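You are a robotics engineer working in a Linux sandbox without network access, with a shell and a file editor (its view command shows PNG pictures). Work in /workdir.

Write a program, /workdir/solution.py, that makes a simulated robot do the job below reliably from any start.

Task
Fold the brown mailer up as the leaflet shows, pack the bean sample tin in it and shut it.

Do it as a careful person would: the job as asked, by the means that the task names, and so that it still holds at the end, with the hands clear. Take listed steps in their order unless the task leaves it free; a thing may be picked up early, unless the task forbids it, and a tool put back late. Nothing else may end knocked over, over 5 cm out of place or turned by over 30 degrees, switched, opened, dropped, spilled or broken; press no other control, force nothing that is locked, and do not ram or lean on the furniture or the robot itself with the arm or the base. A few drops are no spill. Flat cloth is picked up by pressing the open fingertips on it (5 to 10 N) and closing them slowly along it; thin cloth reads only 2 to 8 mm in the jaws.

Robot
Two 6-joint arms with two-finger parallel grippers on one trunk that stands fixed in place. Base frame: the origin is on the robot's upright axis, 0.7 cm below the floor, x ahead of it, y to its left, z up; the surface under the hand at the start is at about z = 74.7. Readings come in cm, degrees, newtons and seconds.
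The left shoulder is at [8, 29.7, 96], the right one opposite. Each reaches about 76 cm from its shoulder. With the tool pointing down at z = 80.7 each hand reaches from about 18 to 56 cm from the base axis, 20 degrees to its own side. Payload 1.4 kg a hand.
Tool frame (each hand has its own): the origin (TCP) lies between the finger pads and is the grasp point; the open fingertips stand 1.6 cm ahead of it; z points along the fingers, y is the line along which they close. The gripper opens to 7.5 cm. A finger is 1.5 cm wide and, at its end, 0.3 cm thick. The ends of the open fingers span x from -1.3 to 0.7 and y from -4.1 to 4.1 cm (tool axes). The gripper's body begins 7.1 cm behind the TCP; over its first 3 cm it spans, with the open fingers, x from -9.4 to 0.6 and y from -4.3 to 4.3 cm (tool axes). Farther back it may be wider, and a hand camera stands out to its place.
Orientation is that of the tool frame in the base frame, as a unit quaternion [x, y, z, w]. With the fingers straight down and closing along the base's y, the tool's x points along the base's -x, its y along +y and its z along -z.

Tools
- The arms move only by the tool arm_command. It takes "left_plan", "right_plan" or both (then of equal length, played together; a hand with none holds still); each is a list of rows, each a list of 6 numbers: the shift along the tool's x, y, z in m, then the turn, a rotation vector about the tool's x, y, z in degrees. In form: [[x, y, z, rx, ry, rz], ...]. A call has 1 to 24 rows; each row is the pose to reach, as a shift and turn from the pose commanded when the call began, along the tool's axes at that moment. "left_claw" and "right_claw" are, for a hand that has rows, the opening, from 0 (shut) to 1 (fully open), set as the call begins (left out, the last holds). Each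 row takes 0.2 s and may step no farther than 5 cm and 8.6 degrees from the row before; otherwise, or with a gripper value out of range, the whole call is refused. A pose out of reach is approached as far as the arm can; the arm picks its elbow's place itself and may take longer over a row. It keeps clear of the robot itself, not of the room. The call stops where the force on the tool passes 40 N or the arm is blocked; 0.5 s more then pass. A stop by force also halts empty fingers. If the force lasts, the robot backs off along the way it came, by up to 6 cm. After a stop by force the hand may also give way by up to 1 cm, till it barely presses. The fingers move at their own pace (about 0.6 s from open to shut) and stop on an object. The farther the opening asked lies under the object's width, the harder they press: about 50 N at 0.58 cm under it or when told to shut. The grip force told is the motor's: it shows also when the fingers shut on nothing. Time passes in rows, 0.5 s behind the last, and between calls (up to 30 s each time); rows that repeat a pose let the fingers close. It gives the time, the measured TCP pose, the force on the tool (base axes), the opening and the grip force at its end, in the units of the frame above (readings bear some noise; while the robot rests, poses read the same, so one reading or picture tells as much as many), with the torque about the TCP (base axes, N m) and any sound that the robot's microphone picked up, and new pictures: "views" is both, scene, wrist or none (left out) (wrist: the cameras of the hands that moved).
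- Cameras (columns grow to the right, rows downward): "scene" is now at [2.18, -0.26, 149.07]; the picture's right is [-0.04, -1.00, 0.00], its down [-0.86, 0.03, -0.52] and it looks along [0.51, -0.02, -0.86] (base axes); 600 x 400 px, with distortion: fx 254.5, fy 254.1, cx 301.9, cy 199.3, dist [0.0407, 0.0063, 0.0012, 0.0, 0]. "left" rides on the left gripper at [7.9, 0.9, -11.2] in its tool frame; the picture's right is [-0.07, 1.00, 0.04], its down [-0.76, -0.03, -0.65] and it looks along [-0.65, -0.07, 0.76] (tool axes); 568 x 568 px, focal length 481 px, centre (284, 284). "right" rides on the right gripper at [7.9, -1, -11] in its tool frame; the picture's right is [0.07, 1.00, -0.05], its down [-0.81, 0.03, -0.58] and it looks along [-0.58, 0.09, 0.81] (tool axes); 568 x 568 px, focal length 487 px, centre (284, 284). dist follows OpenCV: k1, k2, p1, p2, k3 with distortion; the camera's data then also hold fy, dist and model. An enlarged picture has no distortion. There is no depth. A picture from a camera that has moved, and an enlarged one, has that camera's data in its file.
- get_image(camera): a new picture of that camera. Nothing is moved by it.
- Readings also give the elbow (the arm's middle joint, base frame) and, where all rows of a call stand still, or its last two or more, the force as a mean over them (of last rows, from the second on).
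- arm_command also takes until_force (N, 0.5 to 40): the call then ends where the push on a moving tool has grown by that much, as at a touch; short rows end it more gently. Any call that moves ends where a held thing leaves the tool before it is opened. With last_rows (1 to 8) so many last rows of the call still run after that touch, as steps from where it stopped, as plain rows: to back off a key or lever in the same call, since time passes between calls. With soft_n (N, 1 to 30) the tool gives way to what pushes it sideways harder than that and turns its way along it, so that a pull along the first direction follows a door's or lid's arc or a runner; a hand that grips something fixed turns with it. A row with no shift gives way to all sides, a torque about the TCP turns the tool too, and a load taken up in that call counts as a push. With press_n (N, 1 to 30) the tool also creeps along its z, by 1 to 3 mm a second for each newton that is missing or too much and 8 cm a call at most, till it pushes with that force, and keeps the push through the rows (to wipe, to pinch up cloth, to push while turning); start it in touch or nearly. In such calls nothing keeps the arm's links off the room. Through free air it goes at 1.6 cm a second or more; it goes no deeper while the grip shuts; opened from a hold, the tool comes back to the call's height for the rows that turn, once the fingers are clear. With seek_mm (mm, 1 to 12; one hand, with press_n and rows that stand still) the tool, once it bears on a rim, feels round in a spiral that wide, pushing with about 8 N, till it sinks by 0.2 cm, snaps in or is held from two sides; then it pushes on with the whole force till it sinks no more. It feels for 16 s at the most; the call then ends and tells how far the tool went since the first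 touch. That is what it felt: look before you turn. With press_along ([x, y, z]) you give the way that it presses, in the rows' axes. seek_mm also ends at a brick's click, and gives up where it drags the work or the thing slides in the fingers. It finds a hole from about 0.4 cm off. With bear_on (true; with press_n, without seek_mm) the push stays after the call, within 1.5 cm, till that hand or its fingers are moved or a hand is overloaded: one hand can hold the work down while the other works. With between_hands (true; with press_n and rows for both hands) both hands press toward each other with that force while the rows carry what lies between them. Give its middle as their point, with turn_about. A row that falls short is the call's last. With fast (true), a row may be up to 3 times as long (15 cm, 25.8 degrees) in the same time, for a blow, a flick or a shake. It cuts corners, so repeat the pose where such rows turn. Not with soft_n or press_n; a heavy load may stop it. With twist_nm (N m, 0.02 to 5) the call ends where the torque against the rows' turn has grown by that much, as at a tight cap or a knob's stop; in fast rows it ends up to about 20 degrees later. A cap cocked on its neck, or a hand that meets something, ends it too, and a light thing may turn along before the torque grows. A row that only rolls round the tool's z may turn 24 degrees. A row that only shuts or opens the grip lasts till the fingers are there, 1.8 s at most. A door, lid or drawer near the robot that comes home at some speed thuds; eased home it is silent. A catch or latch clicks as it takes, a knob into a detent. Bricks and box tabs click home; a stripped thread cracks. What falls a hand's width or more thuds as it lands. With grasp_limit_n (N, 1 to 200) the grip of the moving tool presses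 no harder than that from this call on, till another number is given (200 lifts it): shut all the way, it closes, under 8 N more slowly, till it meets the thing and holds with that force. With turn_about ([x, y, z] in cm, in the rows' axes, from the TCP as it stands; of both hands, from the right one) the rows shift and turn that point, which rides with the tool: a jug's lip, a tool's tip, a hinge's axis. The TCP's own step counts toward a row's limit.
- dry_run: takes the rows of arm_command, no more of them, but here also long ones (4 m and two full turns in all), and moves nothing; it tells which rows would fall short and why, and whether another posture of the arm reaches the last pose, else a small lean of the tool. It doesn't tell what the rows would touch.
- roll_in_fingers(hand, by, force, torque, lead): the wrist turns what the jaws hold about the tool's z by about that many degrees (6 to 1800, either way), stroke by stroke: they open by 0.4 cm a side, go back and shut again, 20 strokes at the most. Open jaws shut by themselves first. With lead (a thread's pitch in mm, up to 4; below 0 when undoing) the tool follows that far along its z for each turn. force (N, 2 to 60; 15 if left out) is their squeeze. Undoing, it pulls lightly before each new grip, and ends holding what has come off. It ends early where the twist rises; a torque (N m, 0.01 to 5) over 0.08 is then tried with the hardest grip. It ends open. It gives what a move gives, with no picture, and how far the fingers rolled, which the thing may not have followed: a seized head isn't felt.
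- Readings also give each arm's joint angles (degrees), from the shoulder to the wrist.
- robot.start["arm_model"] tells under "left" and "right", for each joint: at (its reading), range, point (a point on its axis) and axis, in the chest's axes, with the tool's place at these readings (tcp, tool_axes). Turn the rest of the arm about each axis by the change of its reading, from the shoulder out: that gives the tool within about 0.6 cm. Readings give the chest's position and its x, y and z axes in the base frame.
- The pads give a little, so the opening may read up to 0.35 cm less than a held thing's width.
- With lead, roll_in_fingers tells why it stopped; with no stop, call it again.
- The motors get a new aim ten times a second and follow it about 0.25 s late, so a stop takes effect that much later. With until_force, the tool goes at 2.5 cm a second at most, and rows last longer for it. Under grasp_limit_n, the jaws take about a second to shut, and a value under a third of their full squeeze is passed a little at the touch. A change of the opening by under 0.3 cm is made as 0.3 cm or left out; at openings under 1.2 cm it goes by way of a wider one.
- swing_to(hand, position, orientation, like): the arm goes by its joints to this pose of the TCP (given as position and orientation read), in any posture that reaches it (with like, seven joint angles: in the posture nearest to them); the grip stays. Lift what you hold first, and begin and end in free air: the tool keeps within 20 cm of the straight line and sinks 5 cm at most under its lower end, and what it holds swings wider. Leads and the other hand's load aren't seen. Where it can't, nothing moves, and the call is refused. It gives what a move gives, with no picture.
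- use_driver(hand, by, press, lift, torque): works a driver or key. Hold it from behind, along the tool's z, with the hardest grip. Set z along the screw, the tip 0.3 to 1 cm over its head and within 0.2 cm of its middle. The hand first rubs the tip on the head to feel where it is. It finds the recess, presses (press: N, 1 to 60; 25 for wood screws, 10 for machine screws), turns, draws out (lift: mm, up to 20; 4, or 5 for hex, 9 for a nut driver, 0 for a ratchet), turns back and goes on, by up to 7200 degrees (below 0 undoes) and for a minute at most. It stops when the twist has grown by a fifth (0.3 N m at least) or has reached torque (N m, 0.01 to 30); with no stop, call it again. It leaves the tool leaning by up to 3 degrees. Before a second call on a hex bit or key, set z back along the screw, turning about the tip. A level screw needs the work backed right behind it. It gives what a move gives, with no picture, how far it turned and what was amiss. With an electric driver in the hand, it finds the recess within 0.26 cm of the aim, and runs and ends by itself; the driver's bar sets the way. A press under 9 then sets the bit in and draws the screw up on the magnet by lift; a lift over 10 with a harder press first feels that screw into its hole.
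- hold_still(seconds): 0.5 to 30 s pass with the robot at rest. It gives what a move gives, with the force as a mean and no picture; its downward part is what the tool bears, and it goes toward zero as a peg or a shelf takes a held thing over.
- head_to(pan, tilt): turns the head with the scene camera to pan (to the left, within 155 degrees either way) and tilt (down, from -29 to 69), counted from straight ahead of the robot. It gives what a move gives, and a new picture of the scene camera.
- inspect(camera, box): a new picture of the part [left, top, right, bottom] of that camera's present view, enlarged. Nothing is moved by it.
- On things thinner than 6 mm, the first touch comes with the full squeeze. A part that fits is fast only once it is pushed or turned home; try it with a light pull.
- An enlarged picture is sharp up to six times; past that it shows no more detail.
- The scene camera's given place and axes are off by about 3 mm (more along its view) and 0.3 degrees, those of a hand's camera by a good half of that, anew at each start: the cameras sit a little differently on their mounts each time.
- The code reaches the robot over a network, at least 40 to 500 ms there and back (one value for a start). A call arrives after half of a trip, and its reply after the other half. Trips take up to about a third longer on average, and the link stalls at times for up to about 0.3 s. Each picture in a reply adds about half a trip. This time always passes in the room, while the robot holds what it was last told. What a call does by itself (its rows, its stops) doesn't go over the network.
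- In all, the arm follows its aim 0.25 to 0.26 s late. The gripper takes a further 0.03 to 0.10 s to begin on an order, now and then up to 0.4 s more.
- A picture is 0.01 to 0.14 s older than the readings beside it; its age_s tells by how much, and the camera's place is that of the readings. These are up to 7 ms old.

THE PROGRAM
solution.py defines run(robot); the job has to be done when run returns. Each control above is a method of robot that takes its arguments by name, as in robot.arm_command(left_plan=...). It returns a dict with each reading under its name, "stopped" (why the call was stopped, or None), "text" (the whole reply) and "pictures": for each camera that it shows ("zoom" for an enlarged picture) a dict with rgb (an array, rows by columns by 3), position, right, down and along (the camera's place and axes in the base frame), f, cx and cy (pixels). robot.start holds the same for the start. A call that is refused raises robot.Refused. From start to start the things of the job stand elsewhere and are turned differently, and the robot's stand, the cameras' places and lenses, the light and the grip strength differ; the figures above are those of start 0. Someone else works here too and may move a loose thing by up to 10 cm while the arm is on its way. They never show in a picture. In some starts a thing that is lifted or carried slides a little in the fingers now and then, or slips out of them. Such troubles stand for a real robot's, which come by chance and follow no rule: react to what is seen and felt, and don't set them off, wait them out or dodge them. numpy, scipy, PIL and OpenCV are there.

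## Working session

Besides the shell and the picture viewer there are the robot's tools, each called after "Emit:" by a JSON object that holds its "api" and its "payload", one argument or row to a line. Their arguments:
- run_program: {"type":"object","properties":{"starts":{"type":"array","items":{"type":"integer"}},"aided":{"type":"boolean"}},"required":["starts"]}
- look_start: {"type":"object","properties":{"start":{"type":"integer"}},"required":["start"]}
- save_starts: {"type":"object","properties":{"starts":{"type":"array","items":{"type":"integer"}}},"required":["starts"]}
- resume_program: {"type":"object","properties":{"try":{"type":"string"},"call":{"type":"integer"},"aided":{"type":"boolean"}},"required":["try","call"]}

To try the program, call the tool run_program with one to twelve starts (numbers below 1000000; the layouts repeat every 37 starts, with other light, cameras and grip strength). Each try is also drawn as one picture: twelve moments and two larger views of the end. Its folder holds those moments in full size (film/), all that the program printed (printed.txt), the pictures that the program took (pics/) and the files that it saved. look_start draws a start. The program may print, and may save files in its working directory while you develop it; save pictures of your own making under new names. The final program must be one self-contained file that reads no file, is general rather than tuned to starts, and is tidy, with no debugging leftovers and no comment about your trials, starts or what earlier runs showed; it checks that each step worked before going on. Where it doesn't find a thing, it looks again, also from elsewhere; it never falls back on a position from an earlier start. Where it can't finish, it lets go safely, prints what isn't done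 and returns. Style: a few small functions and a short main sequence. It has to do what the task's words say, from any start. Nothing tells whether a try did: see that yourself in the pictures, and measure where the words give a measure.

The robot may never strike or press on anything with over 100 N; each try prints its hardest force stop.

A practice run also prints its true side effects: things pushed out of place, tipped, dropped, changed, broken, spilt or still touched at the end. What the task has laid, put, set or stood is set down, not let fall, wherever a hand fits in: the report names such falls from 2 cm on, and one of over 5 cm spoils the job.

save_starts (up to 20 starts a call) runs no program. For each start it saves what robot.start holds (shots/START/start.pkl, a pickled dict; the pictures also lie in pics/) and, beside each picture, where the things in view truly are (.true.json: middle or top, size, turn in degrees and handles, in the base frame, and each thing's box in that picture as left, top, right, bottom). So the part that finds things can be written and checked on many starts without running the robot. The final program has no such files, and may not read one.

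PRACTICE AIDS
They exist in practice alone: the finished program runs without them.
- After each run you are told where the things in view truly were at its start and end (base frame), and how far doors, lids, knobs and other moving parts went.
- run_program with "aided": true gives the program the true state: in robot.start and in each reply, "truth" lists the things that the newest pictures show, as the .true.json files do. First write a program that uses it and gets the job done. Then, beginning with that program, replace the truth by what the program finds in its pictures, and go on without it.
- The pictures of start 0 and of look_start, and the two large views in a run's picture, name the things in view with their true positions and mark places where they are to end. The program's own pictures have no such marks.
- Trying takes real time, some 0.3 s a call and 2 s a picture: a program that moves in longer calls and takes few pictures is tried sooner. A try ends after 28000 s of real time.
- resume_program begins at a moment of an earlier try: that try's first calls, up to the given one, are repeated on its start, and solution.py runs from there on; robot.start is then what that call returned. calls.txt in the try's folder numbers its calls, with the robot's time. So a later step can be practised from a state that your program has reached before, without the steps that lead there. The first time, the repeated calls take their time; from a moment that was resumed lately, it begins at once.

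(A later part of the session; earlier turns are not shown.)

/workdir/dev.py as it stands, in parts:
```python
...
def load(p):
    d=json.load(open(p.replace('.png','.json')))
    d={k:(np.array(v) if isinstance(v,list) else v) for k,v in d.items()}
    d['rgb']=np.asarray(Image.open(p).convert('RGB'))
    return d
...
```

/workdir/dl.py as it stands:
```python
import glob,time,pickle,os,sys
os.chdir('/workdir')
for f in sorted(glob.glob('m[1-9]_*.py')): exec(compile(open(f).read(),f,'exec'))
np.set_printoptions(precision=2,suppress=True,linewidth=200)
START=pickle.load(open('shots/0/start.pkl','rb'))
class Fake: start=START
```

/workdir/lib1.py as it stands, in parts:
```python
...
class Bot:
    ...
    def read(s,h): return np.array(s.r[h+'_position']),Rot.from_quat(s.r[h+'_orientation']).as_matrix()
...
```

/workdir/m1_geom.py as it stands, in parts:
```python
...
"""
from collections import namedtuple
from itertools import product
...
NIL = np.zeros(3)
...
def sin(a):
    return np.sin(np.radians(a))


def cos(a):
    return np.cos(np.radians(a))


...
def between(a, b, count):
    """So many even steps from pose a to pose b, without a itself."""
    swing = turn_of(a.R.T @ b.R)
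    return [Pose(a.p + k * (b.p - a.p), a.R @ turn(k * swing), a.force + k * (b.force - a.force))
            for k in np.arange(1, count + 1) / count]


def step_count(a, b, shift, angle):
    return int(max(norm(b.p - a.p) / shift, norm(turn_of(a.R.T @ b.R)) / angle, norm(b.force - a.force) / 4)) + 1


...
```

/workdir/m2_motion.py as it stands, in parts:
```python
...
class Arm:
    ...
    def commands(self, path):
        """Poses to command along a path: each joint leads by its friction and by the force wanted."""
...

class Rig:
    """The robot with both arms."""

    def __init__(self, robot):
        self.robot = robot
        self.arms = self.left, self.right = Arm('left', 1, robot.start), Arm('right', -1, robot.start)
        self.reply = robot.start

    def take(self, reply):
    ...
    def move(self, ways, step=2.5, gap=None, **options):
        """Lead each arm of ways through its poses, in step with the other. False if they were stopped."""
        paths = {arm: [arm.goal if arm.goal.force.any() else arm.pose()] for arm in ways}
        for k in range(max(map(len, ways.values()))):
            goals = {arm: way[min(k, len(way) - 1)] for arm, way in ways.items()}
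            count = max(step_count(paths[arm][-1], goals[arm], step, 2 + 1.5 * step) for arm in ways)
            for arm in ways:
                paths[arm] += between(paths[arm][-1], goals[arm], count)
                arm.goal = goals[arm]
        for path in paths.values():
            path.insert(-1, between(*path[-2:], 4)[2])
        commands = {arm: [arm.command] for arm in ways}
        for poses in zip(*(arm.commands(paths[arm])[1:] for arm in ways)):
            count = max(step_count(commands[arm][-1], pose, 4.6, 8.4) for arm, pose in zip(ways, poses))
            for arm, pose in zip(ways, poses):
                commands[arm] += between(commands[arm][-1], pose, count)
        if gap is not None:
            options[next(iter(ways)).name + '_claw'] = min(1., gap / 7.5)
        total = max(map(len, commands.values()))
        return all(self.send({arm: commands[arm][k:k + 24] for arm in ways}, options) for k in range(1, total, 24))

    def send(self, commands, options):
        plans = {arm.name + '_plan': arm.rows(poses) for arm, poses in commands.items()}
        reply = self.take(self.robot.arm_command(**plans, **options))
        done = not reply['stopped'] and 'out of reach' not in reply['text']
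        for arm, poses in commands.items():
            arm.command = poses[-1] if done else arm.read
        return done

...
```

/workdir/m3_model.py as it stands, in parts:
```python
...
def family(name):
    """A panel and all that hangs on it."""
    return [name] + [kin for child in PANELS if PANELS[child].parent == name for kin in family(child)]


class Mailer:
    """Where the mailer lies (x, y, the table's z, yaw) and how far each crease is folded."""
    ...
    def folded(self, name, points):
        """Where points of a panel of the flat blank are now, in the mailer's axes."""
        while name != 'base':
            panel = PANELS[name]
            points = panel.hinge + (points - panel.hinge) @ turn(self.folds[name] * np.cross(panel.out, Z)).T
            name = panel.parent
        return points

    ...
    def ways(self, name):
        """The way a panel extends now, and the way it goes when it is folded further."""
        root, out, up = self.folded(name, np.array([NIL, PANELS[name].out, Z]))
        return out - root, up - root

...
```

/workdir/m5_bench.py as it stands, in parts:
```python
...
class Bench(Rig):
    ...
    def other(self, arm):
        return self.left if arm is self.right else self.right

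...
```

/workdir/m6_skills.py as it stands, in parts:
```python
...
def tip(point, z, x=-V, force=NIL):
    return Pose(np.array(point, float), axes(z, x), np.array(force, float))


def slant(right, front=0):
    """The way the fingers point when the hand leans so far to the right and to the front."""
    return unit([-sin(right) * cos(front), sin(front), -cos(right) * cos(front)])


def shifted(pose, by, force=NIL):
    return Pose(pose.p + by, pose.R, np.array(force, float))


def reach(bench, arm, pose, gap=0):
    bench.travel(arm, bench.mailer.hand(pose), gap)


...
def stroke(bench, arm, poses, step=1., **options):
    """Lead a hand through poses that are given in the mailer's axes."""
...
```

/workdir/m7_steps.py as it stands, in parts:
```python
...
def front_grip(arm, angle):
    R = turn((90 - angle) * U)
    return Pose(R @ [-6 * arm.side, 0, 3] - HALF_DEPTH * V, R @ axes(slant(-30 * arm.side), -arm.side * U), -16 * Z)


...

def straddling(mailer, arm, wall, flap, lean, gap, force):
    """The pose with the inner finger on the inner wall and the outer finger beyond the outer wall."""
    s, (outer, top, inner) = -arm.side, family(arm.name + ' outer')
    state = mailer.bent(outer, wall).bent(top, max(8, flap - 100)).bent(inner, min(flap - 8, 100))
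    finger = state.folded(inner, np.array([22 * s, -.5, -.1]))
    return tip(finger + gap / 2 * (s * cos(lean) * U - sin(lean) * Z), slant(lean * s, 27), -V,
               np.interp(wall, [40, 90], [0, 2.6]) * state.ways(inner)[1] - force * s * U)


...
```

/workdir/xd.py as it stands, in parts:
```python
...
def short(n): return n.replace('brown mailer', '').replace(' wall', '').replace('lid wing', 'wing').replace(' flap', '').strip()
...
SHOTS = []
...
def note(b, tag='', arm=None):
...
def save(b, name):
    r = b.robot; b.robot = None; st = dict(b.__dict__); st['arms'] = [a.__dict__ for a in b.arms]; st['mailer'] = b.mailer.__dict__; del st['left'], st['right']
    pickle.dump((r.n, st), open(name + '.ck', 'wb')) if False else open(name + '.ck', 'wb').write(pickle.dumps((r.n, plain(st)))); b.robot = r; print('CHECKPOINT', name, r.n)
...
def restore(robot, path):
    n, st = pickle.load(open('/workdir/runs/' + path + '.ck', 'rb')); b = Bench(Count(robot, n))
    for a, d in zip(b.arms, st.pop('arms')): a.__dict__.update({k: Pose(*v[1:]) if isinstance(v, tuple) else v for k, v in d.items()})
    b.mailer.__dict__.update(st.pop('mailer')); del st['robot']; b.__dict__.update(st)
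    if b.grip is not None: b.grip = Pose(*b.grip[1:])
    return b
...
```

```bash
cd /workdir && cat m4_vision.py m5_bench.py sh.py fake.py t2.py mk
```

```text
# ---------------------------------------------------------------- seeing

def camera_axes(pic):
    return np.column_stack([pic['right'], pic['down'], pic['along']])


def project(pic, points):
    x, y, z = np.moveaxis((points - pic['position']) @ camera_axes(pic), -1, 0)
    x, y = x / np.maximum(z, .1), y / np.maximum(z, .1)
    k1, k2, p1, p2, k3 = pic.get('dist', np.zeros(5))
    r = x * x + y * y
    radial = 1 + r * (k1 + r * (k2 + r * k3))
    return np.stack([pic['f'] * (x * radial + 2 * p1 * x * y + p2 * (r + 2 * x * x)) + pic['cx'] - .5,
                     pic.get('fy', pic['f']) * (y * radial + 2 * p2 * x * y + p1 * (r + 2 * y * y)) + pic['cy'] - .5], -1)


def sample(image, pixels):
    return map_coordinates(image, np.moveaxis(pixels[..., ::-1], -1, 0), order=1, mode='nearest')


def blur(image, sigma):
    return cv2.GaussianBlur(np.asarray(image, np.float32), (0, 0), sigma)


def redness(rgb):
    rgb = blur(rgb, 1.2) + 4
    return np.log(rgb[..., 0] / rgb[..., 1])


def signed_distance(mask):
    """Distance in pixels from the mask's border, negative inside."""
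    outside, inside = (cv2.distanceTransform(m.astype(np.uint8), cv2.DIST_L2, 0) for m in (~mask, mask))
    return np.where(mask, .5 - inside, outside - .5)


def make_blank_field():
    mask = np.zeros((2000, 2000), np.uint8)
    for panel in PANELS.values():
        cv2.fillPoly(mask, [np.int32((panel.corners[:, :2] + 40) * 25 * 16)], 1, shift=4)
    return signed_distance(mask > 0) / 25 + .02


BLANK_FIELD = make_blank_field()


def blank_distance(points):
    """How far points in the mailer's axes lie outside the flat blank's outline."""
    return sample(BLANK_FIELD, (points[..., :2] + 40) * 25)


def outline_rays(pic):
    """Rays, in the camera's axes, along the border between brown card and green table."""
    red = redness(pic['rgb'])
    down, across = np.gradient(blur(red, 1.2))
    rows, columns = np.nonzero(cv2.Canny(np.int16(across * 1e4), np.int16(down * 1e4), 250, 400, L2gradient=True))
    pixels = np.column_stack([columns, rows])
    way = unit(np.column_stack([across[rows, columns], down[rows, columns]]))
    profile = sample(red, pixels + np.arange(-6, 7)[:, None, None] * way)
    low, high = profile[:2].mean(0), profile[-2:].mean(0)
    step = (high - low) * (high > .04) * (low > -.55)
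    clean = step > max(.25, .8 * np.percentile(np.r_[step, 0], 85))
    shift = (.5 - (profile[2:-2] - low)[:, clean] / (high - low)[clean]).sum(0)
    pixels = (pixels[clean] + shift[:, None] * way[clean])[::3]
    return np.column_stack([pixels + .5 - [pic['cx'], pic['cy']], np.full(len(pixels), pic['f'])])


def outline_misfit(mailer, eye, rays):
    eye, rays = mailer.local(eye), rays @ turn(mailer.place[3] * Z)
    slopes = rays / np.minimum(rays[:, 2:], -1)
    return np.minimum(*(blank_distance(eye + (z - eye[2]) * slopes) for z in (0, CARD)))


def fit(misfit, start, spread, scales, usual=None):
    """Robust least squares, from coarse to fine, with a weak pull towards the usual values."""
    usual, found = start if usual is None else usual, start
    for scale in scales:
        def cost(x):
            e = misfit(x) / scale
            return np.r_[.3 * e / np.hypot(1, e), (x - usual) / spread]
        found = least_squares(lambda t: cost(found + (t - 1) * spread), np.ones(len(start)), diff_step=.001,
                              max_nfev=12, ftol=1e-3).x * spread - spread + found
    return found


PLAN_STEP = .5
PLAN = np.stack(np.meshgrid(np.arange(0, 100, PLAN_STEP), np.arange(-65, 85, PLAN_STEP), [0.]), -1)[:, :, 0]


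def from_above(pic, height):
    """The picture redrawn as a plan of the level at this height."""
    return cv2.remap(pic['rgb'], np.float32(project(pic, PLAN + height * Z)), None, cv2.INTER_LINEAR)


def best_match(plan, weights, reach, yaws):
    """Where and how turned a pattern of weights fits a plan best: the match, x, y and the yaw."""
    count = int(reach / PLAN_STEP)
    grid = np.stack(np.meshgrid(*[np.arange(-count, count + 1) * PLAN_STEP] * 2, [0.]), -1)[:, :, 0]
    plan, found = np.pad(np.float32(plan), count, mode='edge'), []
    for yaw in yaws:
        high, low = weights(grid @ turn(yaw * Z))
        pattern = np.float32(high / high.sum() - low / low.sum())
        _, match, _, (column, row) = cv2.minMaxLoc(cv2.matchTemplate(plan, pattern, cv2.TM_CCORR))
        found.append((match, *PLAN[row, column, :2], yaw))
    return max(found)


def spot_blank(pic):
    """The rough place of the flat blank in a wide picture, or None."""
    def weights(points):
        return blank_distance(points) < 0, abs(blank_distance(points) - 2) < 2
    plan = np.clip(redness(from_above(pic, TABLE_GUESS)), -.2, .2)
    match, x, y, yaw = best_match(plan, weights, 37, range(-225, 135, 5))
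    return [x, y, TABLE_GUESS, yaw] if match > .13 else None


def spot_tin(pic, table):
    """The rough place of the tin in a wide picture, by its pale label on the dark teal lid, or None."""
    def weights(points):
        along, across = abs(points[..., 0]), abs(points[..., 1])
        return (along < 3.3) & (across < 1.8), (abs(along - 5.1) < .8) & (across < 2.2)
    plan = blur(from_above(pic, table + TIN[2]), .6) + 4
    match, x, y, yaw = best_match(np.clip(np.log(plan[..., 0] / plan[..., 1]), -.9, -.1), weights, 7, range(0, 180, 10))
    return np.array([x, y, table, yaw]) if match > .25 else None


def fit_tin(pic, place):
    """The tin's exact place from its label in a close picture, or None."""
    grid = np.stack(np.meshgrid(*[np.arange(-100, 101) / 10] * 2, [TIN[2]]), -1)[:, :, 0] + place[:3]
    red = sample(blur(pic['rgb'][..., 0], 1), project(pic, grid))
    pale = np.uint8(red > .6 * np.percentile(red[80:121, 80:121], 80))
    pale = cv2.morphologyEx(pale, cv2.MORPH_OPEN, np.ones((3, 3)))
    for contour in cv2.findContours(pale, cv2.RETR_LIST, cv2.CHAIN_APPROX_SIMPLE)[0]:
        middle, sides, yaw = cv2.minAreaRect(contour)
        if norm(np.sort(sides) / 10 - LABEL) < .8:
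            return np.array([*grid[0, 0, :2] + np.array(middle) / 10, place[2], yaw + 90 * (sides[1] > sides[0])])
    return None


def map_table(pic, mailer):
    """The table's front edge (its inward normal and offset), and balls that fence off the leaflet."""
    red = redness(from_above(pic, mailer.place[2]))
    distance = blank_distance(mailer.local(PLAN))
    table, card = np.percentile(red[abs(distance - 4) < 2], 40), np.median(red[distance < -1])
    green = cv2.morphologyEx(np.uint8(red < .75 * table + .25 * card), cv2.MORPH_OPEN, np.ones((7, 7)))
    _, labels = cv2.connectedComponents(green | np.uint8(distance < 2))
    top = (labels == np.median(labels[distance < 0])) & (green > 0)
    points = PLAN[top]

    def support(way):
        return np.sum((points @ way < (points @ way).min() + 1) & (points[:, 0] > MOUNT_SHADOW + 2))
    inward = max((turn(angle * Z) @ U for angle in np.arange(-35, 80, .5)), key=support)
    offset = (points @ inward).min() - .5
    strange = np.uint8(~top & (distance > 2) & (PLAN @ inward > offset + 35) & (PLAN[..., 0] > MOUNT_SHADOW))
    strange = cv2.morphologyEx(strange, cv2.MORPH_OPEN, cv2.getStructuringElement(cv2.MORPH_ELLIPSE, (17, 17)))
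    rim = PLAN[abs(signed_distance(strange > 0) + 6) < .5][::3]
    fence = [np.column_stack([rim + .5 * h * unit(rim) + (mailer.place[2] + h) * Z, np.full(len(rim), 3.2)])
             for h in range(1, 27, 5)]
    return (inward, offset), np.vstack(fence)


def fit_blank(pic, place, height_spread):
    rays = outline_rays(pic) @ camera_axes(pic).T

    def misfit(x):
        return outline_misfit(Mailer(x[:4]), pic['position'], rays) - x[4]
    found = fit(misfit, np.r_[place, 0], np.array([5, 5, height_spread, 15, .05]), (1.5, .5, .15))
    return found[:4], np.sum(abs(misfit(found)) < .2)


def take_view(arm, pic):
    """What is needed of a hand camera's picture: the joint angles, and the eye and rays in the hand's axes."""
    p, R, _ = arm.read
    return arm.link_angles(), R.T @ (pic['position'] - p), outline_rays(pic) @ camera_axes(pic).T @ R


def camera_mount(arm, q, errors):
    p, R, _ = arm.corrected(q, errors)
    return Pose(p + R @ errors[18:21], R @ turn(errors[21:]))


def locate_hand(arm, mailer, view, scales):
    """The pose of the camera's mount at which the flat blank looks as in this view, or None."""
    q, eye, rays = view
    p, R, _ = camera_mount(arm, q, arm.errors)
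    rays = rays[abs(outline_misfit(mailer, p + R @ eye, rays @ R.T)) < 2.5 * scales[0]]

    def misfit(x):
        return outline_misfit(mailer, p + x[:3] + turn(x[3:]) @ R @ eye, rays @ (turn(x[3:]) @ R).T)
    found = fit(misfit, np.zeros(6), np.repeat([.7, 2.5], 3), scales)
    if np.sum(abs(misfit(found)) < .1) < max(80, .6 * len(rays)):
        return None
    return Pose(p + found[:3], turn(found[3:]) @ R)


def fit_arm(arm, mailer, views):
    """Fit the arm's errors to its views of the flat blank. Gives the number of views that agree."""
    def misfit(errors):
        pairs = [(camera_mount(arm, q, errors), pose) for q, pose in seen if pose is not None]
        return np.ravel([[a.p - b.p, turn_of(a.R @ b.R.T) / 4] for a, b in pairs])
    for scales in ((1.6, .6, .2, .06), (.5, .2, .06)):
        seen = [(view[0], locate_hand(arm, mailer, view, scales)) for view in views]
        arm.errors = fit(misfit, arm.errors, 12 * ERROR_SPREAD, (1, .3), USUAL_ERRORS)
    return np.sum(norm(misfit(arm.errors).reshape(-1, 6)) < .5)


# ---------------------------------------------------------------- the bench

PARKED = np.array([-60, -15, 95, 72, 90, 0])


class Bench(Rig):
    """The robot with all that it knows of the table, the leaflet, the mailer and the tin."""

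    def __init__(self, robot):
        super().__init__(robot)
        self.mailer = Mailer([0, 0, TABLE_GUESS, 0])
        self.tin = self.edge = self.wide = self.grip = None
        self.fence = np.zeros((0, 4))
        self.random = np.random.default_rng(0)

    def inland(self, points):
        """How far points lie from the table's front edge."""
        return points @ self.edge[0] - self.edge[1]

    def tin_balls(self):
        if self.tin is None:
            return np.zeros((0, 4))
        points = np.array(list(product(np.linspace(-4.8, 4.8, 5), (-1.3, 1.3), [1.7])))
        return np.column_stack([self.tin[:3] + points @ turn(self.tin[3] * Z).T, np.full(len(points), 2.)])

    def things(self):
        return np.vstack([self.fence, self.tin_balls(), self.mailer.balls()])

    def other(self, arm):
        return self.left if arm is self.right else self.right

    def room(self, arm, pose, things, touching=False):
        """The least distance of the arm from these things, the robot's mount and the table."""
        balls = arm.balls(pose)
        _, _, z, r = balls.T
        return min(ball_gap(balls, things), mount_gap(balls), (z - r)[r > 1.2 * touching].min() - self.mailer.place[2])

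    def route(self, arm, goal):
        """A way through free air, even in the joints, with detours as far as they are needed."""
        other = self.other(arm)
        things = np.vstack([self.things(), other.balls(other.pose()) + [0, 0, 0, 2]])
        ends = np.array([arm.link_angles(), arm.angles_for(goal)[0]])
        rooms = [min(3, self.room(arm, pose, things) - .3) for pose in (arm.pose(), goal)]
        for attempt in range(600):
            detour = self.random.normal(size=(2, 6)) * [1, 1, 1, 1, .6, 1] + [0, -1, 0, 0, 0, 0]
            knots = np.linspace(*ends, 4) + np.pad(detour, ((1, 1), (0, 0))) * min(attempt / 5, 25)
            knots[1:3] = np.clip(knots[1:3], JOINT_LOW + [8, 8, 40, 8, 8, 8], JOINT_HIGH - 8)
            way = [arm.corrected(q, arm.errors) for a, b in zip(knots, knots[1:])
                   for q in np.linspace(a, b, int(max(abs(b - a) / [3, 3, 3, 5, 5, 6])) + 2)[1:]]
            if all(self.room(arm, pose, things) > min(3, *(r + norm(pose.p - end.p) / 6 for r, end in
                                                           zip(rooms, (way[0], goal)))) for pose in way):
                return way
        raise Failed(f'the {arm.name} hand finds no free way')

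    def travel(self, arm, goal, gap=None, **options):
        if gap is not None and abs(gap - arm.gap) > .3:
            self.move({arm: [arm.goal]}, gap=gap)
        if not self.move({arm: self.route(arm, goal)}, step=4.4, **options):
            raise Failed(f'the {arm.name} hand was stopped on its way')

    def park(self, *arms):
        for arm in arms:
            self.travel(arm, arm.corrected(PARKED, arm.errors))

    def look_wide(self, pan=12, tilt=56):
        self.wide = self.take(self.robot.head_to(pan=pan, tilt=tilt))['pictures']['scene']
        return self.wide

    def look_close(self, point, width):
        half = np.array([width / 2, width / 3])
        middle = np.clip(project(self.wide, point), half, [600, 400] - half)
        box = np.r_[middle - half, middle + half].astype(int).tolist()
        self.seen = self.robot.inspect(camera='scene', box=box)
        return self.seen['pictures']['zoom']


GAZES = (12, 56), (-15, 56), (35, 58), (10, 45)


def survey(bench):
    """Find the blank, the table's edge and the leaflet."""
    bench.move({arm: [Pose(*forward(arm.side, q)[:2]) for q in np.linspace(arm.q, [arm.q[0], *PARKED[1:]], 4)]
                for arm in bench.arms}, step=4, gap=0)
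    bench.park(*bench.arms)
    for gaze in GAZES:
        place = spot_blank(bench.look_wide(*gaze))
        if place is not None:
            place, support = fit_blank(bench.look_close(Mailer(place).world(6 * V), 240), place, 1.5)
            if support > 120:
                bench.mailer = Mailer(place)
                bench.edge, bench.fence = map_table(bench.wide, bench.mailer)
                return
    raise Failed('the flat mailer was not found')


def find_tin(bench):
    for gaze in GAZES:
        place = spot_tin(bench.look_wide(*gaze), bench.mailer.place[2])
        bench.tin = None if place is None else fit_tin(bench.look_close(place[:3] + TIN[2] * Z, 102), place)
        if bench.tin is not None:
            return
    raise Failed('the tin was not found')


def viewpoints(bench, arm, count):
    """Poses, as unlike each other as can be, from which the hand's camera sees corners of the blank."""
    things, found = bench.things(), []
    for _ in range(1500):
        lean, tilt, roll, distance = bench.random.uniform([-5, -10, -110, 25], [35, 50, 110, 32])
        R = turn(-lean * V) @ turn(-arm.side * tilt * U) @ axes(-Z, -U) @ turn(roll * Z)
        corner = bench.mailer.world(bench.random.choice([[17, -8, 0], [17, 8, 0], [12, 14, 0], [10, 25, 0]])
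                                    * [bench.random.choice([-1, 1]), 1, 1])
        pose = Pose(corner - R @ ([7.9, 0, -12.7] + distance * unit([-.4, 0, 1])), R)
        q, margin = arm.angles_for(pose)
        if margin > 10 and bench.inland(corner) > 5 and corner[0] > 26 and bench.room(arm, pose, things) > 4:
            found.append((q / [15, 20, 25, 25, 20, 50], pose))
    chosen = [min(found, key=lambda view: norm(view[0] - np.mean([q for q, _ in found], 0)))]
    while len(chosen) < count:
        chosen.append(max(found, key=lambda view: min(norm(view[0] - q) for q, _ in chosen)))
    return [pose for _, pose in chosen[:1] + sorted(chosen[1:], key=lambda view: view[0][5])]


def calibrate(bench, arm):
    """Learn how the arm truly stands at its readings, from its camera's pictures of the flat blank."""
    views, rests = [], []
    for pose in viewpoints(bench, arm, 11):
        bench.travel(arm, pose)
        bench.take(bench.robot.hold_still(seconds=.5))
        rests.append((arm.q, arm.lag()))
        views.append(take_view(arm, bench.robot.get_image(camera=arm.name)['pictures'][arm.name]))
    arm.learn_friction(rests)
    agreeing = fit_arm(arm, bench.mailer, views)
    bench.park(arm)
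    return agreeing

import pickle,sys,glob,numpy as np
from PIL import Image,ImageDraw
S=pickle.load(open(glob.glob('/workdir/runs/%s*/shots.pkl'%sys.argv[1])[0],'rb'))
if len(sys.argv)<3: print([(k,s[0]) for k,s in enumerate(S)]);sys.exit()
I=[]
for k in sys.argv[2:]:
    i=Image.fromarray(S[int(k)][1]['rgb']).resize((600,400));ImageDraw.Draw(i).text((3,3),k+' '+S[int(k)][0],fill=(255,255,0));I.append(i)
c=min(len(I),2 if len(I)<5 else 3);M=Image.new('RGB',(600*c,400*((len(I)+c-1)//c)))
for k,i in enumerate(I):M.paste(i,(k%c*600,k//c*400))
M.save('/tmp/a.png')
# offline kinematic check: python3 fake.py  (exec it, then call trial(fn, place, folds))
exec(open('/workdir/dl.py').read())
np.set_printoptions(precision=1)
TAG=[]
def note(b,tag='',arm=None): 
    if VERB: print(tag,end=' | ')
VERB=False
def fmove(self,ways,step=2.5,gap=None,**o):
    n=max(map(len,ways.values()));w=[]
    for a in ways:
        if gap is not None:a.gap=gap
    P={a:[ways[a][min(k,len(ways[a])-1)] for k in range(n)] if a in ways else [a.goal]*n for a in self.arms}
    C={a:a.commands(P[a]) if a in ways else [a.command]*n for a in self.arms}
    g=min(min(ball_gap(self.left.balls(l),self.right.balls(r)) for l,r in zip(X[self.left],X[self.right])) for X in (P,C))
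    if g<1.5:w.append('ARMS %.1f'%g)
    for a in ways:
        k,(q,m)=min(enumerate(inverse(a.side,*c[:2]) for c in C[a]),key=lambda t:t[1][1])
        if m<5:w.append('LIMIT %s %d/%d m%.0f %s'%(a.name,k,n,m,q.round()))
        x,_,z,r=np.vstack([a.balls(c) for c in C[a]]).T;mo=(np.hypot(np.maximum(x-15.5,0),np.maximum(z-89.3,0))-r).min()
        if mo<1.5:w.append('MOUNT %.1f'%mo)
        B=np.vstack([a.balls(c) for c in P[a]]);idx=np.nonzero(B[:,3]>1)[0];B=B[idx];t=(B[:,2]-B[:,3]).min()-self.mailer.place[2]
        if t<.8:w.append('TABLE %.1f'%t)
        for nm in PANELS:
            M=self.mailer.balls([nm])
            if len(M) and nm not in IGNORE:
                G=(cdist(B[:,:3],M[:,:3])-B[:,3:]-.15).min(1)
                if G.min()<.6:w.append('%s:%s %.1f (%d/%d ball %d)'%(a.name[0],nm,G.min(),idx[G.argmin()]//50,n,idx[G.argmin()]%50))
    if w:
        import traceback
        print('   !',[(f.name,f.lineno) for f in traceback.extract_stack() if f.filename.startswith(('m7','m8','m9'))][-1:],*w)
    for a in ways:
        a.goal=P[a][-1];a.command=C[a][-1];a.q=a.angles_for(a.goal)[0];a.read=Pose(*forward(a.side,a.q)[:2])
    return True
Rig.move=fmove;IGNORE=set()
Arm.link_angles=lambda s:s.q
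def fresh(place,folds={}):
    b=Bench(Fake);b.mailer=Mailer(place);b.mailer.folds.update(folds);b.edge=(turn(30*Z)@U,10)
    for a in b.arms: fmove(b,{a:[a.corrected(PARKED,a.errors)]},gap=0)
    return b

def pry(bench,arm,edge,top):
    out=PANELS[edge.panel].out;reach(bench,arm,shifted(prying(bench.mailer,edge,0),1.8*out+3*Z))
    stroke(bench,arm,[prying(bench.mailer,edge,a,3) for a in range(0,top+8,5)]);withdraw(bench,arm,3*out);bench.mailer.folds[edge.panel]=settled(top+2);return top+2
exec(open('/workdir/fake.py').read())
for place in ((41.5,-3,74.5,-90),(41.5,14,73.5,-90)):
    print(place);b=fresh(place,{'back':76,'front':44,'left wing':32,'lid':7,**{n:72 for n in PANELS if 'ear' in n}});t=time.time()
    try:
        pinch_front(b,b.left);nudge_back(b);raise_side(b,b.right);roll_side(b,b.right)
    except Failed as e: print(e)
    print(time.time()-t)
#!/bin/sh
cd /workdir; cat m[1-9]_*.py xd.py "$@" > solution.py
```

```bash
cd /workdir && cat runs/046_start3/printed.txt | tail -30; python3 sh.py 046
```

```text
223  
  hold [7. 0.] [-0.3  0.2 -1. ] [ 0.4 -0.9 -0.3] -20.0 1.0
234 pinched l tip [-5.7 -6.   3.5] err [0.3 0.6 0.7] m53 MOVED [ 0.6 -0.1  0.  -1.3] tilt 0 front=88 
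-1(0.5) 6(0.4) 12(0.4) 19(0.3) 25(0.3) 32(0.3) 39(0.2) 46(0.2) 60(0.1) 246 pried MOVED [0.2 0.2 0.  0.7] tilt 0 Rinner=22 
249 under r tip [22.2 -1.3  0.4] err [-0.5 -0.4 -0. ] m32 Rinner=28 Rtop=3 front=63 
252 top r tip [ 7.3 -0.7 10.9] err [ 0.1 -0.7 -0.6] m47 Rinner=39 Rtop=8 Rfront ear=89 Router=89 Rback ear=89 
254 raised Rinner=24 Rtop=1 Router=44 Rfront ear=73 Rback ear=70 
  plan tuck [2.  1.7 1.4 1.3] [(60, 15, -60), (60, 15, -60), (60, 0, -60), (60, 0, -60)]
258 top r tip [ 7.7  4.5 21.2] err [ 0.2  0.1 -0.2] m31 lid=14 back=88 
260 swept back=82 lid=12 Rback ear=76 
CHECKPOINT raised 260
267 55 r tip [10.3 -0.9  6.7] err [ 0.2 -0.4 -0.4] m33 Rtop=11 Rinner=44 Router=90 Rfront ear=90 front=92 Rback ear=91 back=76 
269 62 r tip [ 9.  -0.8  7.4] err [-0.1 -0.3 -0.1] m36 Rtop=13 Rinner=49 
271 75 r tip [ 8.8 -0.8  6.9] err [-0.2 -0.3  0.2] m38 Rinner=58 
273 90 r tip [ 8.7 -0.8  6. ] err [-0.1 -0.3 -0. ] m43 Rinner=76 
275 105 r tip [ 8.7 -0.7  5.3] err [-0.2 -0.2 -0. ] m48 Rtop=12 Rinner=91 
277 120 r tip [ 9.  -0.6  4.5] err [ 0.1 -0.1 -0.1] m52 Rinner=110 Rtop=10 
279 135 r tip [ 9.1 -0.6  4.5] err [-0.1 -0.1  0.6] m57 Rinner=113 Rtop=13 
281 150 r tip [ 9.3 -0.7  4.3] err [-0.1 -0.2  1. ] m63 Rtop=20 
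283 shut 2.72 r tip [ 9.7 -0.6  4.3] err [-0.8 -0.1  2.3] m60 Rtop=24 Rinner=117 
285 off Rinner=83 Rtop=12 Router=66 Rback ear=84 
CHECKPOINT right 285
[(0, ''), (1, 'pinched'), (2, 'pried'), (3, 'under'), (4, 'top'), (5, 'raised'), (6, 'top'), (7, 'swept'), (8, '55'), (9, '62'), (10, '75'), (11, '90'), (12, '105'), (13, '120'), (14, '135'), (15, '150'), (16, 'shut 2.72'), (17, 'off')]
```

```bash
cd /workdir && python3 sh.py 046 8 13 15 16
```

```text
(no output)
```

View /tmp/a.png

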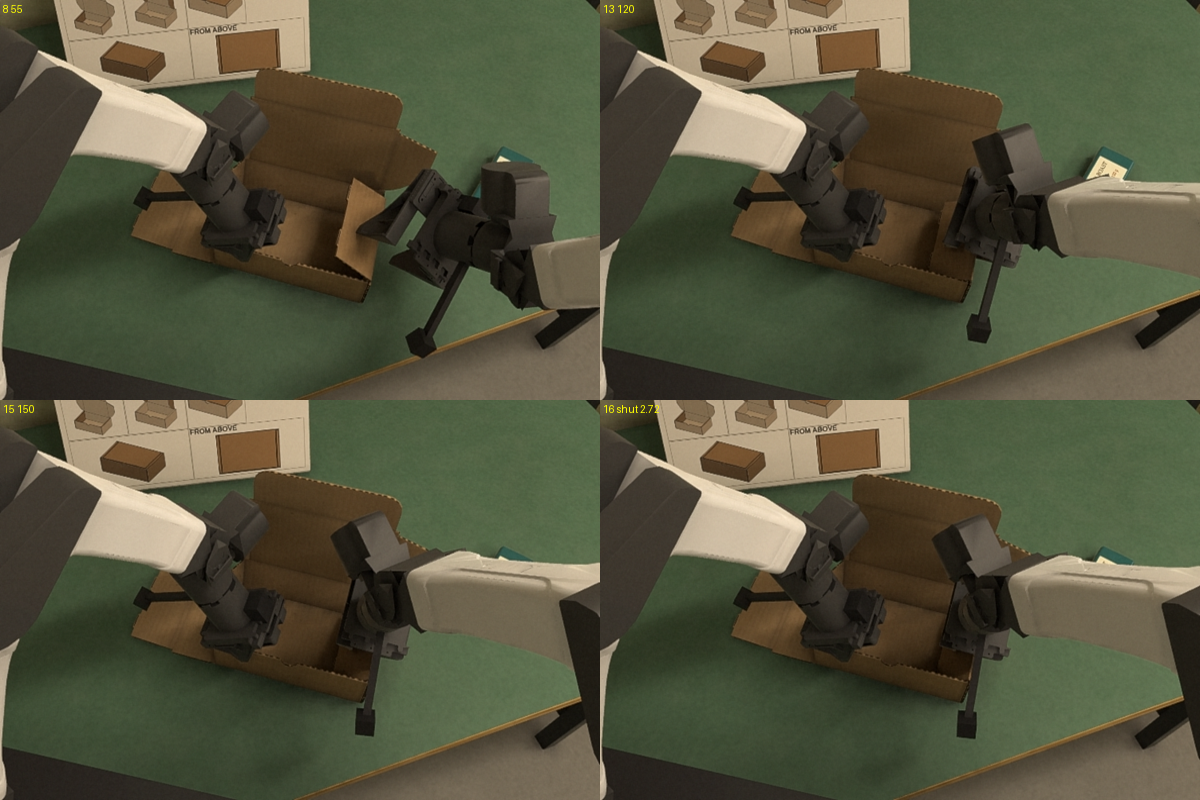

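```bash
cd /workdir && cat > x5.py <<'E'
def wrist(b,arm,tag):
    r=b.robot.get_image(camera=arm.name);SHOTS.append((tag,r['pictures'][arm.name],None,{},None))
    print('   W',[(short(t['name']),t['now']) for t in r['truth'] if 'now' in t], b.reply[arm.name+'_finger_force'], arm.gap)
def main(robot):
    b=restore(robot,'046_start3/raised');L,R=b.arms;bench=b;arm=R
    rest, _, flap = (bench.mailer.folds[name] for name in family(arm.name + ' outer'))
    way = [straddling(bench.mailer, arm, wall, np.interp(wall, [rest, 90], [flap, 55]), wall / 2, 7.4, 0) for wall in np.linspace(rest - 8, 90, 12)]
    reach(bench, arm, shifted(way[0], -2 * arm.side * U), 7.4)
    stroke(bench, arm, way)
    bench.grip = front_grip(bench.other(arm), 92)
    for flap, lean, gap, force in ((55, 45, 7.4, 0), (62, 42, 5.4, 2), (75, 38, 5.6, 2), (90, 30, 5.2, 2), (105, 22, 4.8, 2), (120, 15, 4.3, 2),(135, 8, 3.7, 3)):
        p=straddling(bench.mailer, arm, 90, flap, lean, gap, force)
        stroke(bench, arm, [p], .5, gap=gap)
        if flap in (75,105,135): note(bench, str(flap), arm);wrist(b,R,'w')
    save(b,'135')
    for f in (5,10,16):
        stroke(bench,arm,[shifted(p,NIL,-f*Z-2*U)],.5);note(bench,'f%d'%f,arm)
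    wrist(b,R,'w')
    print([t for t in b.seen['truth'] if 'right top' in t['name'] or 'right inner' in t['name']])
E
./mk x5.py
```

```text
(no output)
```

Emit:
{"api": "resume_program", "payload": {
  "try": "046_start3",
  "call": 260,
  "aided": true
}}

```text
start 3: the program ran to its end; ended at 712 s after 16 calls; force stops 0; side effects: roast box front is still touched; roast box right side is still touched; roast box right inner is still touched; picture: runs/047_start3/film.png
truly, at the start (base frame, cm): brown mailer middle [37.5, -1.5, 75.0], turned -86.0 degrees; bean sample tin middle [57.6, -26.7, 76.5], turned -24.0 degrees; brown mailer inside top [37.9, -1.5, 75.1], turned -86.0 degrees; brown mailer right inner wall middle [38.9, -22.4, 75.0], turned to 0.0 degrees (shut 90.0, open 0.0); brown mailer right wall top middle [38.6, -18.9, 75.0], turned to 0.0 degrees (shut 90.0, open 0.0); brown mailer right outer wall middle [38.4, -15.5, 75.0], turned to 0.0 degrees (shut 90.0, open 0.0); brown mailer right front ear middle [28.7, -15.6, 75.0], turned to -0.0 degrees (shut 90.0, open 0.0); brown mailer left front ear middle [26.9, 11.3, 75.0], turned to -0.0 degrees (shut 90.0, open 0.0); brown mailer front wall middle [27.7, -2.2, 75.0], turned to 0.0 degrees (shut 90.0, open 0.0); brown mailer right back ear middle [48.0, -14.3, 75.0], turned to 0.0 degrees (shut 90.0, open 0.0); brown mailer left outer wall middle [36.5, 12.5, 75.0], turned to 0.0 degrees (shut 90.0, open 0.0); brown mailer left wall top middle [36.3, 15.9, 75.0], turned to 0.0 degrees (shut 90.0, open 0.0); brown mailer left inner wall middle [36.1, 19.4, 75.0], turned to 0.0 degrees (shut 90.0, open 0.0); brown mailer left back ear middle [46.2, 12.6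, 75.0], turned to 0.0 degrees (shut 90.0, open 0.0); brown mailer back wall middle [47.3, -0.8, 75.0], turned to -0.0 degrees (shut 90.0, open 0.0); brown mailer right lid wing middle [57.8, -12.2, 75.0], turned to 0.0 degrees (shut 90.0, open 0.0)
truly, at the end (base frame, cm): brown mailer middle [42.1, 2.5, 75.0], turned -94.0 degrees; bean sample tin middle [57.5, -26.7, 76.5], turned -24.0 degrees; brown mailer inside top [42.5, 2.5, 75.1], turned -94.0 degrees; brown mailer right inner wall middle [41.5, -5.7, 80.1], turned to 112.3 degrees (shut 90.0, open 0.0); brown mailer right wall top middle [41.3, -8.3, 81.6], turned to 15.4 degrees (shut 90.0, open 0.0); brown mailer right outer wall middle [41.3, -8.3, 78.2], turned to 89.6 degrees (shut 90.0, open 0.0); brown mailer right front ear middle [37.8, -7.7, 77.9], turned to 89.6 degrees (shut 90.0, open 0.0); brown mailer front wall middle [35.6, 3.0, 78.1], turned to 91.6 degrees (shut 90.0, open 0.0); brown mailer left outer wall middle [43.1, 16.5, 75.0], turned to 0.0 degrees (shut 90.0, open 0.0); brown mailer right lid wing middle [49.4, -10.1, 87.8], turned to -0.0 degrees (shut 90.0, open 0.0); brown mailer left back ear middle [47.6, 13.7, 78.6], turned to 68.1 degrees (shut 90.0, open 0.0); brown mailer back wall middle [49.5, 2.0, 78.1], turned to 77.0 degrees (shut 90.0, open 0.0); brown mailer left wall top middle [43.4, 19.9, 75.0], turned to 0.8 degrees (shut 90.0, open 0.0); brown mailer lid middle [50.3, 1.9, 87.6], turned to 11.9 degrees (shut 90.0, open 0.0); brown mailer left inner wall middle [43.6, 23.4, 75.1], turned to 0.0 degrees (shut 90.0, open 0.0); brown mailer tuck flap middle [50.5, 1.9, 96.9], turned to 0.0 degrees (shut 90.0, open 0.0)
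truly, parts that move: brown mailer right inner wall turns from 90 (shut) to 0 (open) degrees: 0 at the start, 0 to 112.3 on the way, 112.3 at the end; brown mailer right wall top turns from 90 (shut) to 0 (open) degrees: 0 at the start, -0.4 to 15.6 on the way, 15.4 at the end; brown mailer right outer wall turns from 90 (shut) to 0 (open) degrees: 0 at the start, 0 to 91.7 on the way, 89.6 at the end; brown mailer right front ear turns from 90 (shut) to 0 (open) degrees: -0 at the start, -0 to 94.1 on the way, 89.6 at the end; brown mailer left front ear turns from 90 (shut) to 0 (open) degrees: -0 at the start, -0 to 75.4 on the way, 75.3 at the end; brown mailer front wall turns from 90 (shut) to 0 (open) degrees: 0 at the start, 0 to 91.8 on the way, 91.6 at the end; brown mailer right back ear turns from 90 (shut) to 0 (open) degrees: 0 at the start, 0 to 95.7 on the way, 89.6 at the end; brown mailer left outer wall turns from 90 (shut) to 0 (open) degrees: 0 at the start, 0 to 0 on the way, 0 at the end
269 75 r tip [ 8.8 -0.8  6.8] err [-0.2 -0.3  0.2] m38 Rtop=14 Rinner=58 Router=90 Rfront ear=90 front=92 Rback ear=91 back=76 
   W [('right top', 14.3), ('right inner', 57.8), ('right outer', 90.4), ('right front ear', 90.0), ('left front ear', 75.3), ('front', 91.8), ('right back ear', 91.2), ('left outer', 0.0), ('right wing', -0.0), ('left back ear', 68.1), ('left top', 0.8), ('back', 75.9), ('lid', 12.0)] 0.8 5.44
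273 105 r tip [ 8.7 -0.7  5.3] err [-0.2 -0.2 -0. ] m48 Rinner=91 
   W [('right top', 12.8), ('right inner', 91.2), ('right outer', 90.4), ('right front ear', 90.0), ('left front ear', 75.3), ('right back ear', 91.1), ('front', 91.8), ('left outer', 0.0), ('right wing', -0.0), ('left back ear', 68.1), ('left top', 0.8), ('back', 75.9), ('lid', 12.0)] 0.1 4.83
  >> stopped in row 4 (right hand): the held thing left the tool; the commanded pose is now the measured one
EXC Failed('the right hand was stopped') [('main', 1215), ('stroke', 757)]
```

```bash
cd /workdir && python3 -c "
import pickle,numpy as np
from PIL import Image
S=pickle.load(open('runs/047_start3/shots.pkl','rb'))
print([(s[0],s[1]['rgb'].shape) for s in S])
Image.fromarray(np.clip(np.hstack([S[1][1]['rgb'],S[3][1]['rgb']])*1.6,0,255).astype('uint8')).save('/tmp/a.png')"
```

```text
[('75', (396, 600, 3)), ('w', (568, 568, 3)), ('105', (396, 600, 3)), ('w', (568, 568, 3))]
```

View /tmp/a.png

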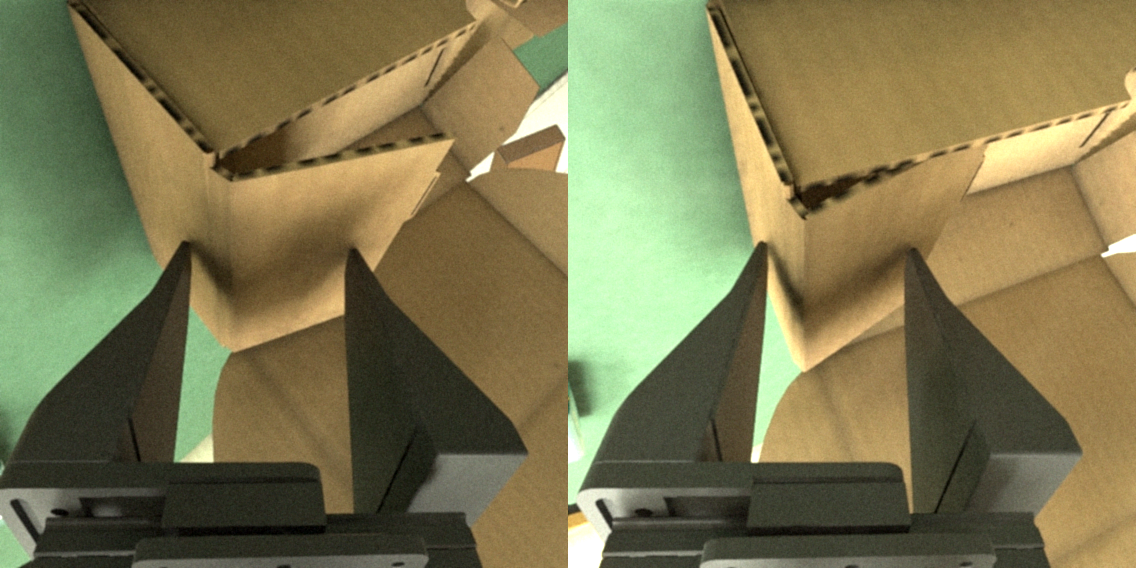

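```bash
cd /workdir && python3 - <<'E'
s=open('m2_motion.py').read()
a=s.index("        commands = {arm: [arm.command] for arm in ways}")
b=s.index("    def send(self")
s=s[:a]+'''        aims = list(zip(*(arm.commands(paths[arm])[1:] for arm in ways)))
        if gap is not None:
            options[next(iter(ways)).name + '_claw'] = min(1., gap / 7.5)
        while aims:
            aims = in_rows([[arm.command for arm in ways]] + aims)
            if self.send(dict(zip(ways, zip(*aims[:24]))), options):
                aims = aims[24:]
            elif (slip := re.search(r'row (\\d+).*left the tool', self.reply['text'])) and not self.carrying:
                aims = aims[int(slip[1]) - 1:]
            else:
                return False
        return True

'''+s[b:]
s=s.replace('''class Rig:''','''def in_rows(aims):
    """The aims for one or both arms after the first, with steps between them no longer than a row may be."""
    rows = aims[:1]
    for aim in aims[1:]:
        count = max(step_count(a, b, 4.6, 8.4) for a, b in zip(rows[-1], aim))
        rows += zip(*(between(a, b, count) for a, b in zip(rows[-1], aim)))
    return rows[1:]


class Rig:''').replace("        self.reply = robot.start\n","        self.reply, self.carrying = robot.start, False\n")
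open('m2_motion.py','w').write(s)
s=open('m1_geom.py').read().replace("from collections import","import re\nfrom collections import");open('m1_geom.py','w').write(s)
s=open('m7_steps.py').read()
s=s[:s.index("def straddling")]+'''def straddling(mailer, arm, folds, lean, gap, force):
    """The pose with the inner finger on the inner wall, near its crease, and the other finger outside."""
    s, names = -arm.side, family(arm.name + ' outer')
    state = Mailer(mailer.place, {**mailer.folds, **dict(zip(names, folds))})
    finger = state.folded(names[2], np.array([20 * s, -.5, -.1]))
    return tip(finger + gap / 2 * (s * cos(lean) * U - sin(lean) * Z), slant(lean * s, 27), -V,
               force * (state.ways(names[2])[1] + .3 * state.ways(names[2])[0]))


def roll_side(bench, arm):
    s = -arm.side
    rest, _, flap = (bench.mailer.folds[name] for name in family(arm.name + ' outer'))
    way = [straddling(bench.mailer, arm, (wall, 4, flap), 35, 3.5, 3 * (wall > rest)) for wall in np.linspace(rest - 10, 90, 8)]
    reach(bench, arm, shifted(way[0], 3 * s * U), 3.5)
    stroke(bench, arm, way)
    bench.grip = front_grip(bench.other(arm), 91)
    for top, lean in ((10, 35), (30, 32), (50, 28), (70, 22), (88, 15)):
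        stroke(bench, arm, [straddling(bench.mailer, arm, (90, top, flap + 12), lean, 3.5, 7)], .4)
        note(bench, str(top), arm)
    pose = tip((10.5 * s, -.5, 4.2), slant(0, 27), -V, -3 * s * U - 5 * Z)
    stroke(bench, arm, [pose] * 3, gap=0, grasp_limit_n=200)
    note(bench, 'shut %.2f' % arm.gap, arm)
    stroke(bench, arm, [pose] * 3 + [shifted(pose, -2.4 * Z, -3 * s * U - 16 * Z)], gap=arm.gap + .6)
    note(bench, 'down %.2f' % arm.gap, arm)
    stroke(bench, arm, [shifted(pose, -2.4 * Z, -3 * s * U - 8 * Z)] * 4, gap=0)
    note(bench, 'shut %.2f' % arm.gap, arm)
    stroke(bench, arm, [shifted(pose, -2.4 * Z)] * 3 + [shifted(pose, -5 * pose.R[:, 2])], gap=3.5)
    bench.mailer.folds.update(dict.fromkeys(family(arm.name + ' outer'), 90))
    note(bench, 'off')
'''
open('m7_steps.py','w').write(s)
E
cat > x5.py <<'E'
def main(robot):
    b=restore(robot,'046_start3/raised');L,R=b.arms;roll_side(b,R);save(b,'right')
E
./mk x5.py; python3 --version
```

```text
Python 3.13.15
```

Emit:
{"api": "resume_program", "payload": {
  "try": "046_start3",
  "call": 260,
  "aided": true
}}

```text
start 3: the program ran to its end; ended at 711 s after 17 calls; force stops 1, the hardest at 45 N; side effects: roast box front is still touched; roast box right inner is still touched; picture: runs/048_start3/film.png
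truly, at the start (base frame, cm): brown mailer middle [37.5, -1.5, 75.0], turned -86.0 degrees; bean sample tin middle [57.6, -26.7, 76.5], turned -24.0 degrees; brown mailer inside top [37.9, -1.5, 75.1], turned -86.0 degrees; brown mailer right inner wall middle [38.9, -22.4, 75.0], turned to 0.0 degrees (shut 90.0, open 0.0); brown mailer right wall top middle [38.6, -18.9, 75.0], turned to 0.0 degrees (shut 90.0, open 0.0); brown mailer right outer wall middle [38.4, -15.5, 75.0], turned to 0.0 degrees (shut 90.0, open 0.0); brown mailer right front ear middle [28.7, -15.6, 75.0], turned to -0.0 degrees (shut 90.0, open 0.0); brown mailer left front ear middle [26.9, 11.3, 75.0], turned to -0.0 degrees (shut 90.0, open 0.0); brown mailer front wall middle [27.7, -2.2, 75.0], turned to 0.0 degrees (shut 90.0, open 0.0); brown mailer right back ear middle [48.0, -14.3, 75.0], turned to 0.0 degrees (shut 90.0, open 0.0); brown mailer left outer wall middle [36.5, 12.5, 75.0], turned to 0.0 degrees (shut 90.0, open 0.0); brown mailer left wall top middle [36.3, 15.9, 75.0], turned to 0.0 degrees (shut 90.0, open 0.0); brown mailer left inner wall middle [36.1, 19.4, 75.0], turned to 0.0 degrees (shut 90.0, open 0.0); brown mailer left back ear middle [46.2, 12.6, 75.0], turned to 0.0 degrees (shut 90.0, open 0.0); brown mailer back wall middle [47.3, -0.8, 75.0], turned to -0.0 degrees (shut 90.0, open 0.0); brown mailer right lid wing middle [57.8, -12.2, 75.0], turned to 0.0 degrees (shut 90.0, open 0.0)
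truly, at the end (base frame, cm): brown mailer middle [42.1, 2.5, 75.0], turned -94.0 degrees; bean sample tin middle [57.5, -26.7, 76.5], turned -24.0 degrees; brown mailer inside top [42.5, 2.5, 75.1], turned -94.0 degrees; brown mailer right wall top middle [41.4, -8.0, 81.5], turned to 56.7 degrees (shut 90.0, open 0.0); brown mailer right inner wall middle [41.6, -4.6, 81.6], turned to 34.0 degrees (shut 90.0, open 0.0); brown mailer right outer wall middle [41.3, -8.3, 78.2], turned to 90.4 degrees (shut 90.0, open 0.0); brown mailer left front ear middle [39.2, 14.0, 78.0], turned to 75.3 degrees (shut 90.0, open 0.0); brown mailer right front ear middle [37.7, -7.7, 78.0], turned to 90.0 degrees (shut 90.0, open 0.0); brown mailer front wall middle [35.5, 3.0, 78.1], turned to 90.5 degrees (shut 90.0, open 0.0); brown mailer right back ear middle [45.8, -7.9, 78.6], turned to 97.3 degrees (shut 90.0, open 0.0); brown mailer right lid wing middle [49.4, -10.1, 87.8], turned to -0.0 degrees (shut 90.0, open 0.0); brown mailer left outer wall middle [43.1, 16.4, 75.0], turned to 0.0 degrees (shut 90.0, open 0.0); brown mailer left back ear middle [47.6, 13.7, 78.6], turned to 68.1 degrees (shut 90.0, open 0.0); brown mailer left wall top middle [43.4, 19.9, 75.0], turned to 0.8 degrees (shut 90.0, open 0.0); brown mailer back wall middle [49.5, 1.9, 78.1], turned to 77.1 degrees (shut 90.0, open 0.0); brown mailer lid middle [50.3, 1.9, 87.6], turned to 11.7 degrees (shut 90.0, open 0.0)
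truly, parts that move: brown mailer right inner wall turns from 90 (shut) to 0 (open) degrees: 0 at the start, 0 to 43 on the way, 34 at the end; brown mailer right wall top turns from 90 (shut) to 0 (open) degrees: 0 at the start, 0 to 56.7 on the way, 56.7 at the end; brown mailer right outer wall turns from 90 (shut) to 0 (open) degrees: 0 at the start, 0 to 90.5 on the way, 90.4 at the end; brown mailer right front ear turns from 90 (shut) to 0 (open) degrees: -0 at the start, -0 to 90.2 on the way, 90 at the end; brown mailer left front ear turns from 90 (shut) to 0 (open) degrees: -0 at the start, -0 to 75.3 on the way, 75.3 at the end; brown mailer front wall turns from 90 (shut) to 0 (open) degrees: 0 at the start, 0 to 90.6 on the way, 90.5 at the end; brown mailer right back ear turns from 90 (shut) to 0 (open) degrees: 0 at the start, 0 to 97.4 on the way, 97.3 at the end; brown mailer left outer wall turns from 90 (shut) to 0 (open) degrees: 0 at the start, 0 to 0 on the way, 0 at the end
266 10 r tip [ 9.5 -0.6  8.4] err [-1.3 -0.1  0.6] m39 Rinner=41 Rtop=9 Router=90 Rfront ear=90 front=91 Rback ear=91 back=76 
268 30 r tip [ 9.1 -0.6  8.2] err [-1.  -0.1  1. ] m41 Rinner=43 Rtop=14 
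270 50 r tip [ 9.  -0.5  8. ] err [-0.7 -0.   1.5] m43 Rtop=18 
272 70 r tip [ 8.8 -0.5  7.8] err [-0.8  0.   2.1] m47 Rtop=26 
274 88 r tip [ 8.7 -0.5  7.5] err [-1.2  0.   2.5] m51 Rinner=40 Rtop=34 
276 shut 0.00 r tip [ 9.9 -0.4  6.9] err [-0.6  0.1  2.7] m61 Rtop=55 Rinner=35 Rback ear=97 
  >> stopped in row 7 (right hand): the force on the tool passed its limit at 45 N (the readings are from after the stop); the commande
EXC Failed('the right hand was stopped') [('main', 1221), ('roll_side', 1130), ('stroke', 770)]
```

```bash
cd /workdir && python3 - <<'E'
s=open('m7_steps.py').read()
s=s.replace("force * (state.ways(names[2])[1] + .3 * state.ways(names[2])[0]))","force * state.ways(names[2])[1])")
s=s.replace("(wall, 4, flap), 35, 3.5, 3 * (wall > rest))","(wall, 4, flap), 50, 4.3, np.interp(wall, [rest, 90], [0, 2.5]))").replace("3 * s * U), 3.5)","3 * s * U), 4.3)")
s=s.replace("    bench.grip = front_grip(bench.other(arm), 91)\n","    note(bench, 'up', arm)\n    bench.grip = front_grip(bench.other(arm), 91)\n")
s=s.replace("((10, 35), (30, 32), (50, 28), (70, 22), (88, 15))","((10, 50), (30, 48), (50, 44), (70, 36), (88, 25))").replace("lean, 3.5, 7)","lean, 4.3, 8)")
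s=s.replace("    pose = tip((10.5 * s","    save(bench, 'half')\n    pose = tip((10.5 * s")
open('m7_steps.py','w').write(s)
E
./mk x5.py
```

```text
(no output)
```

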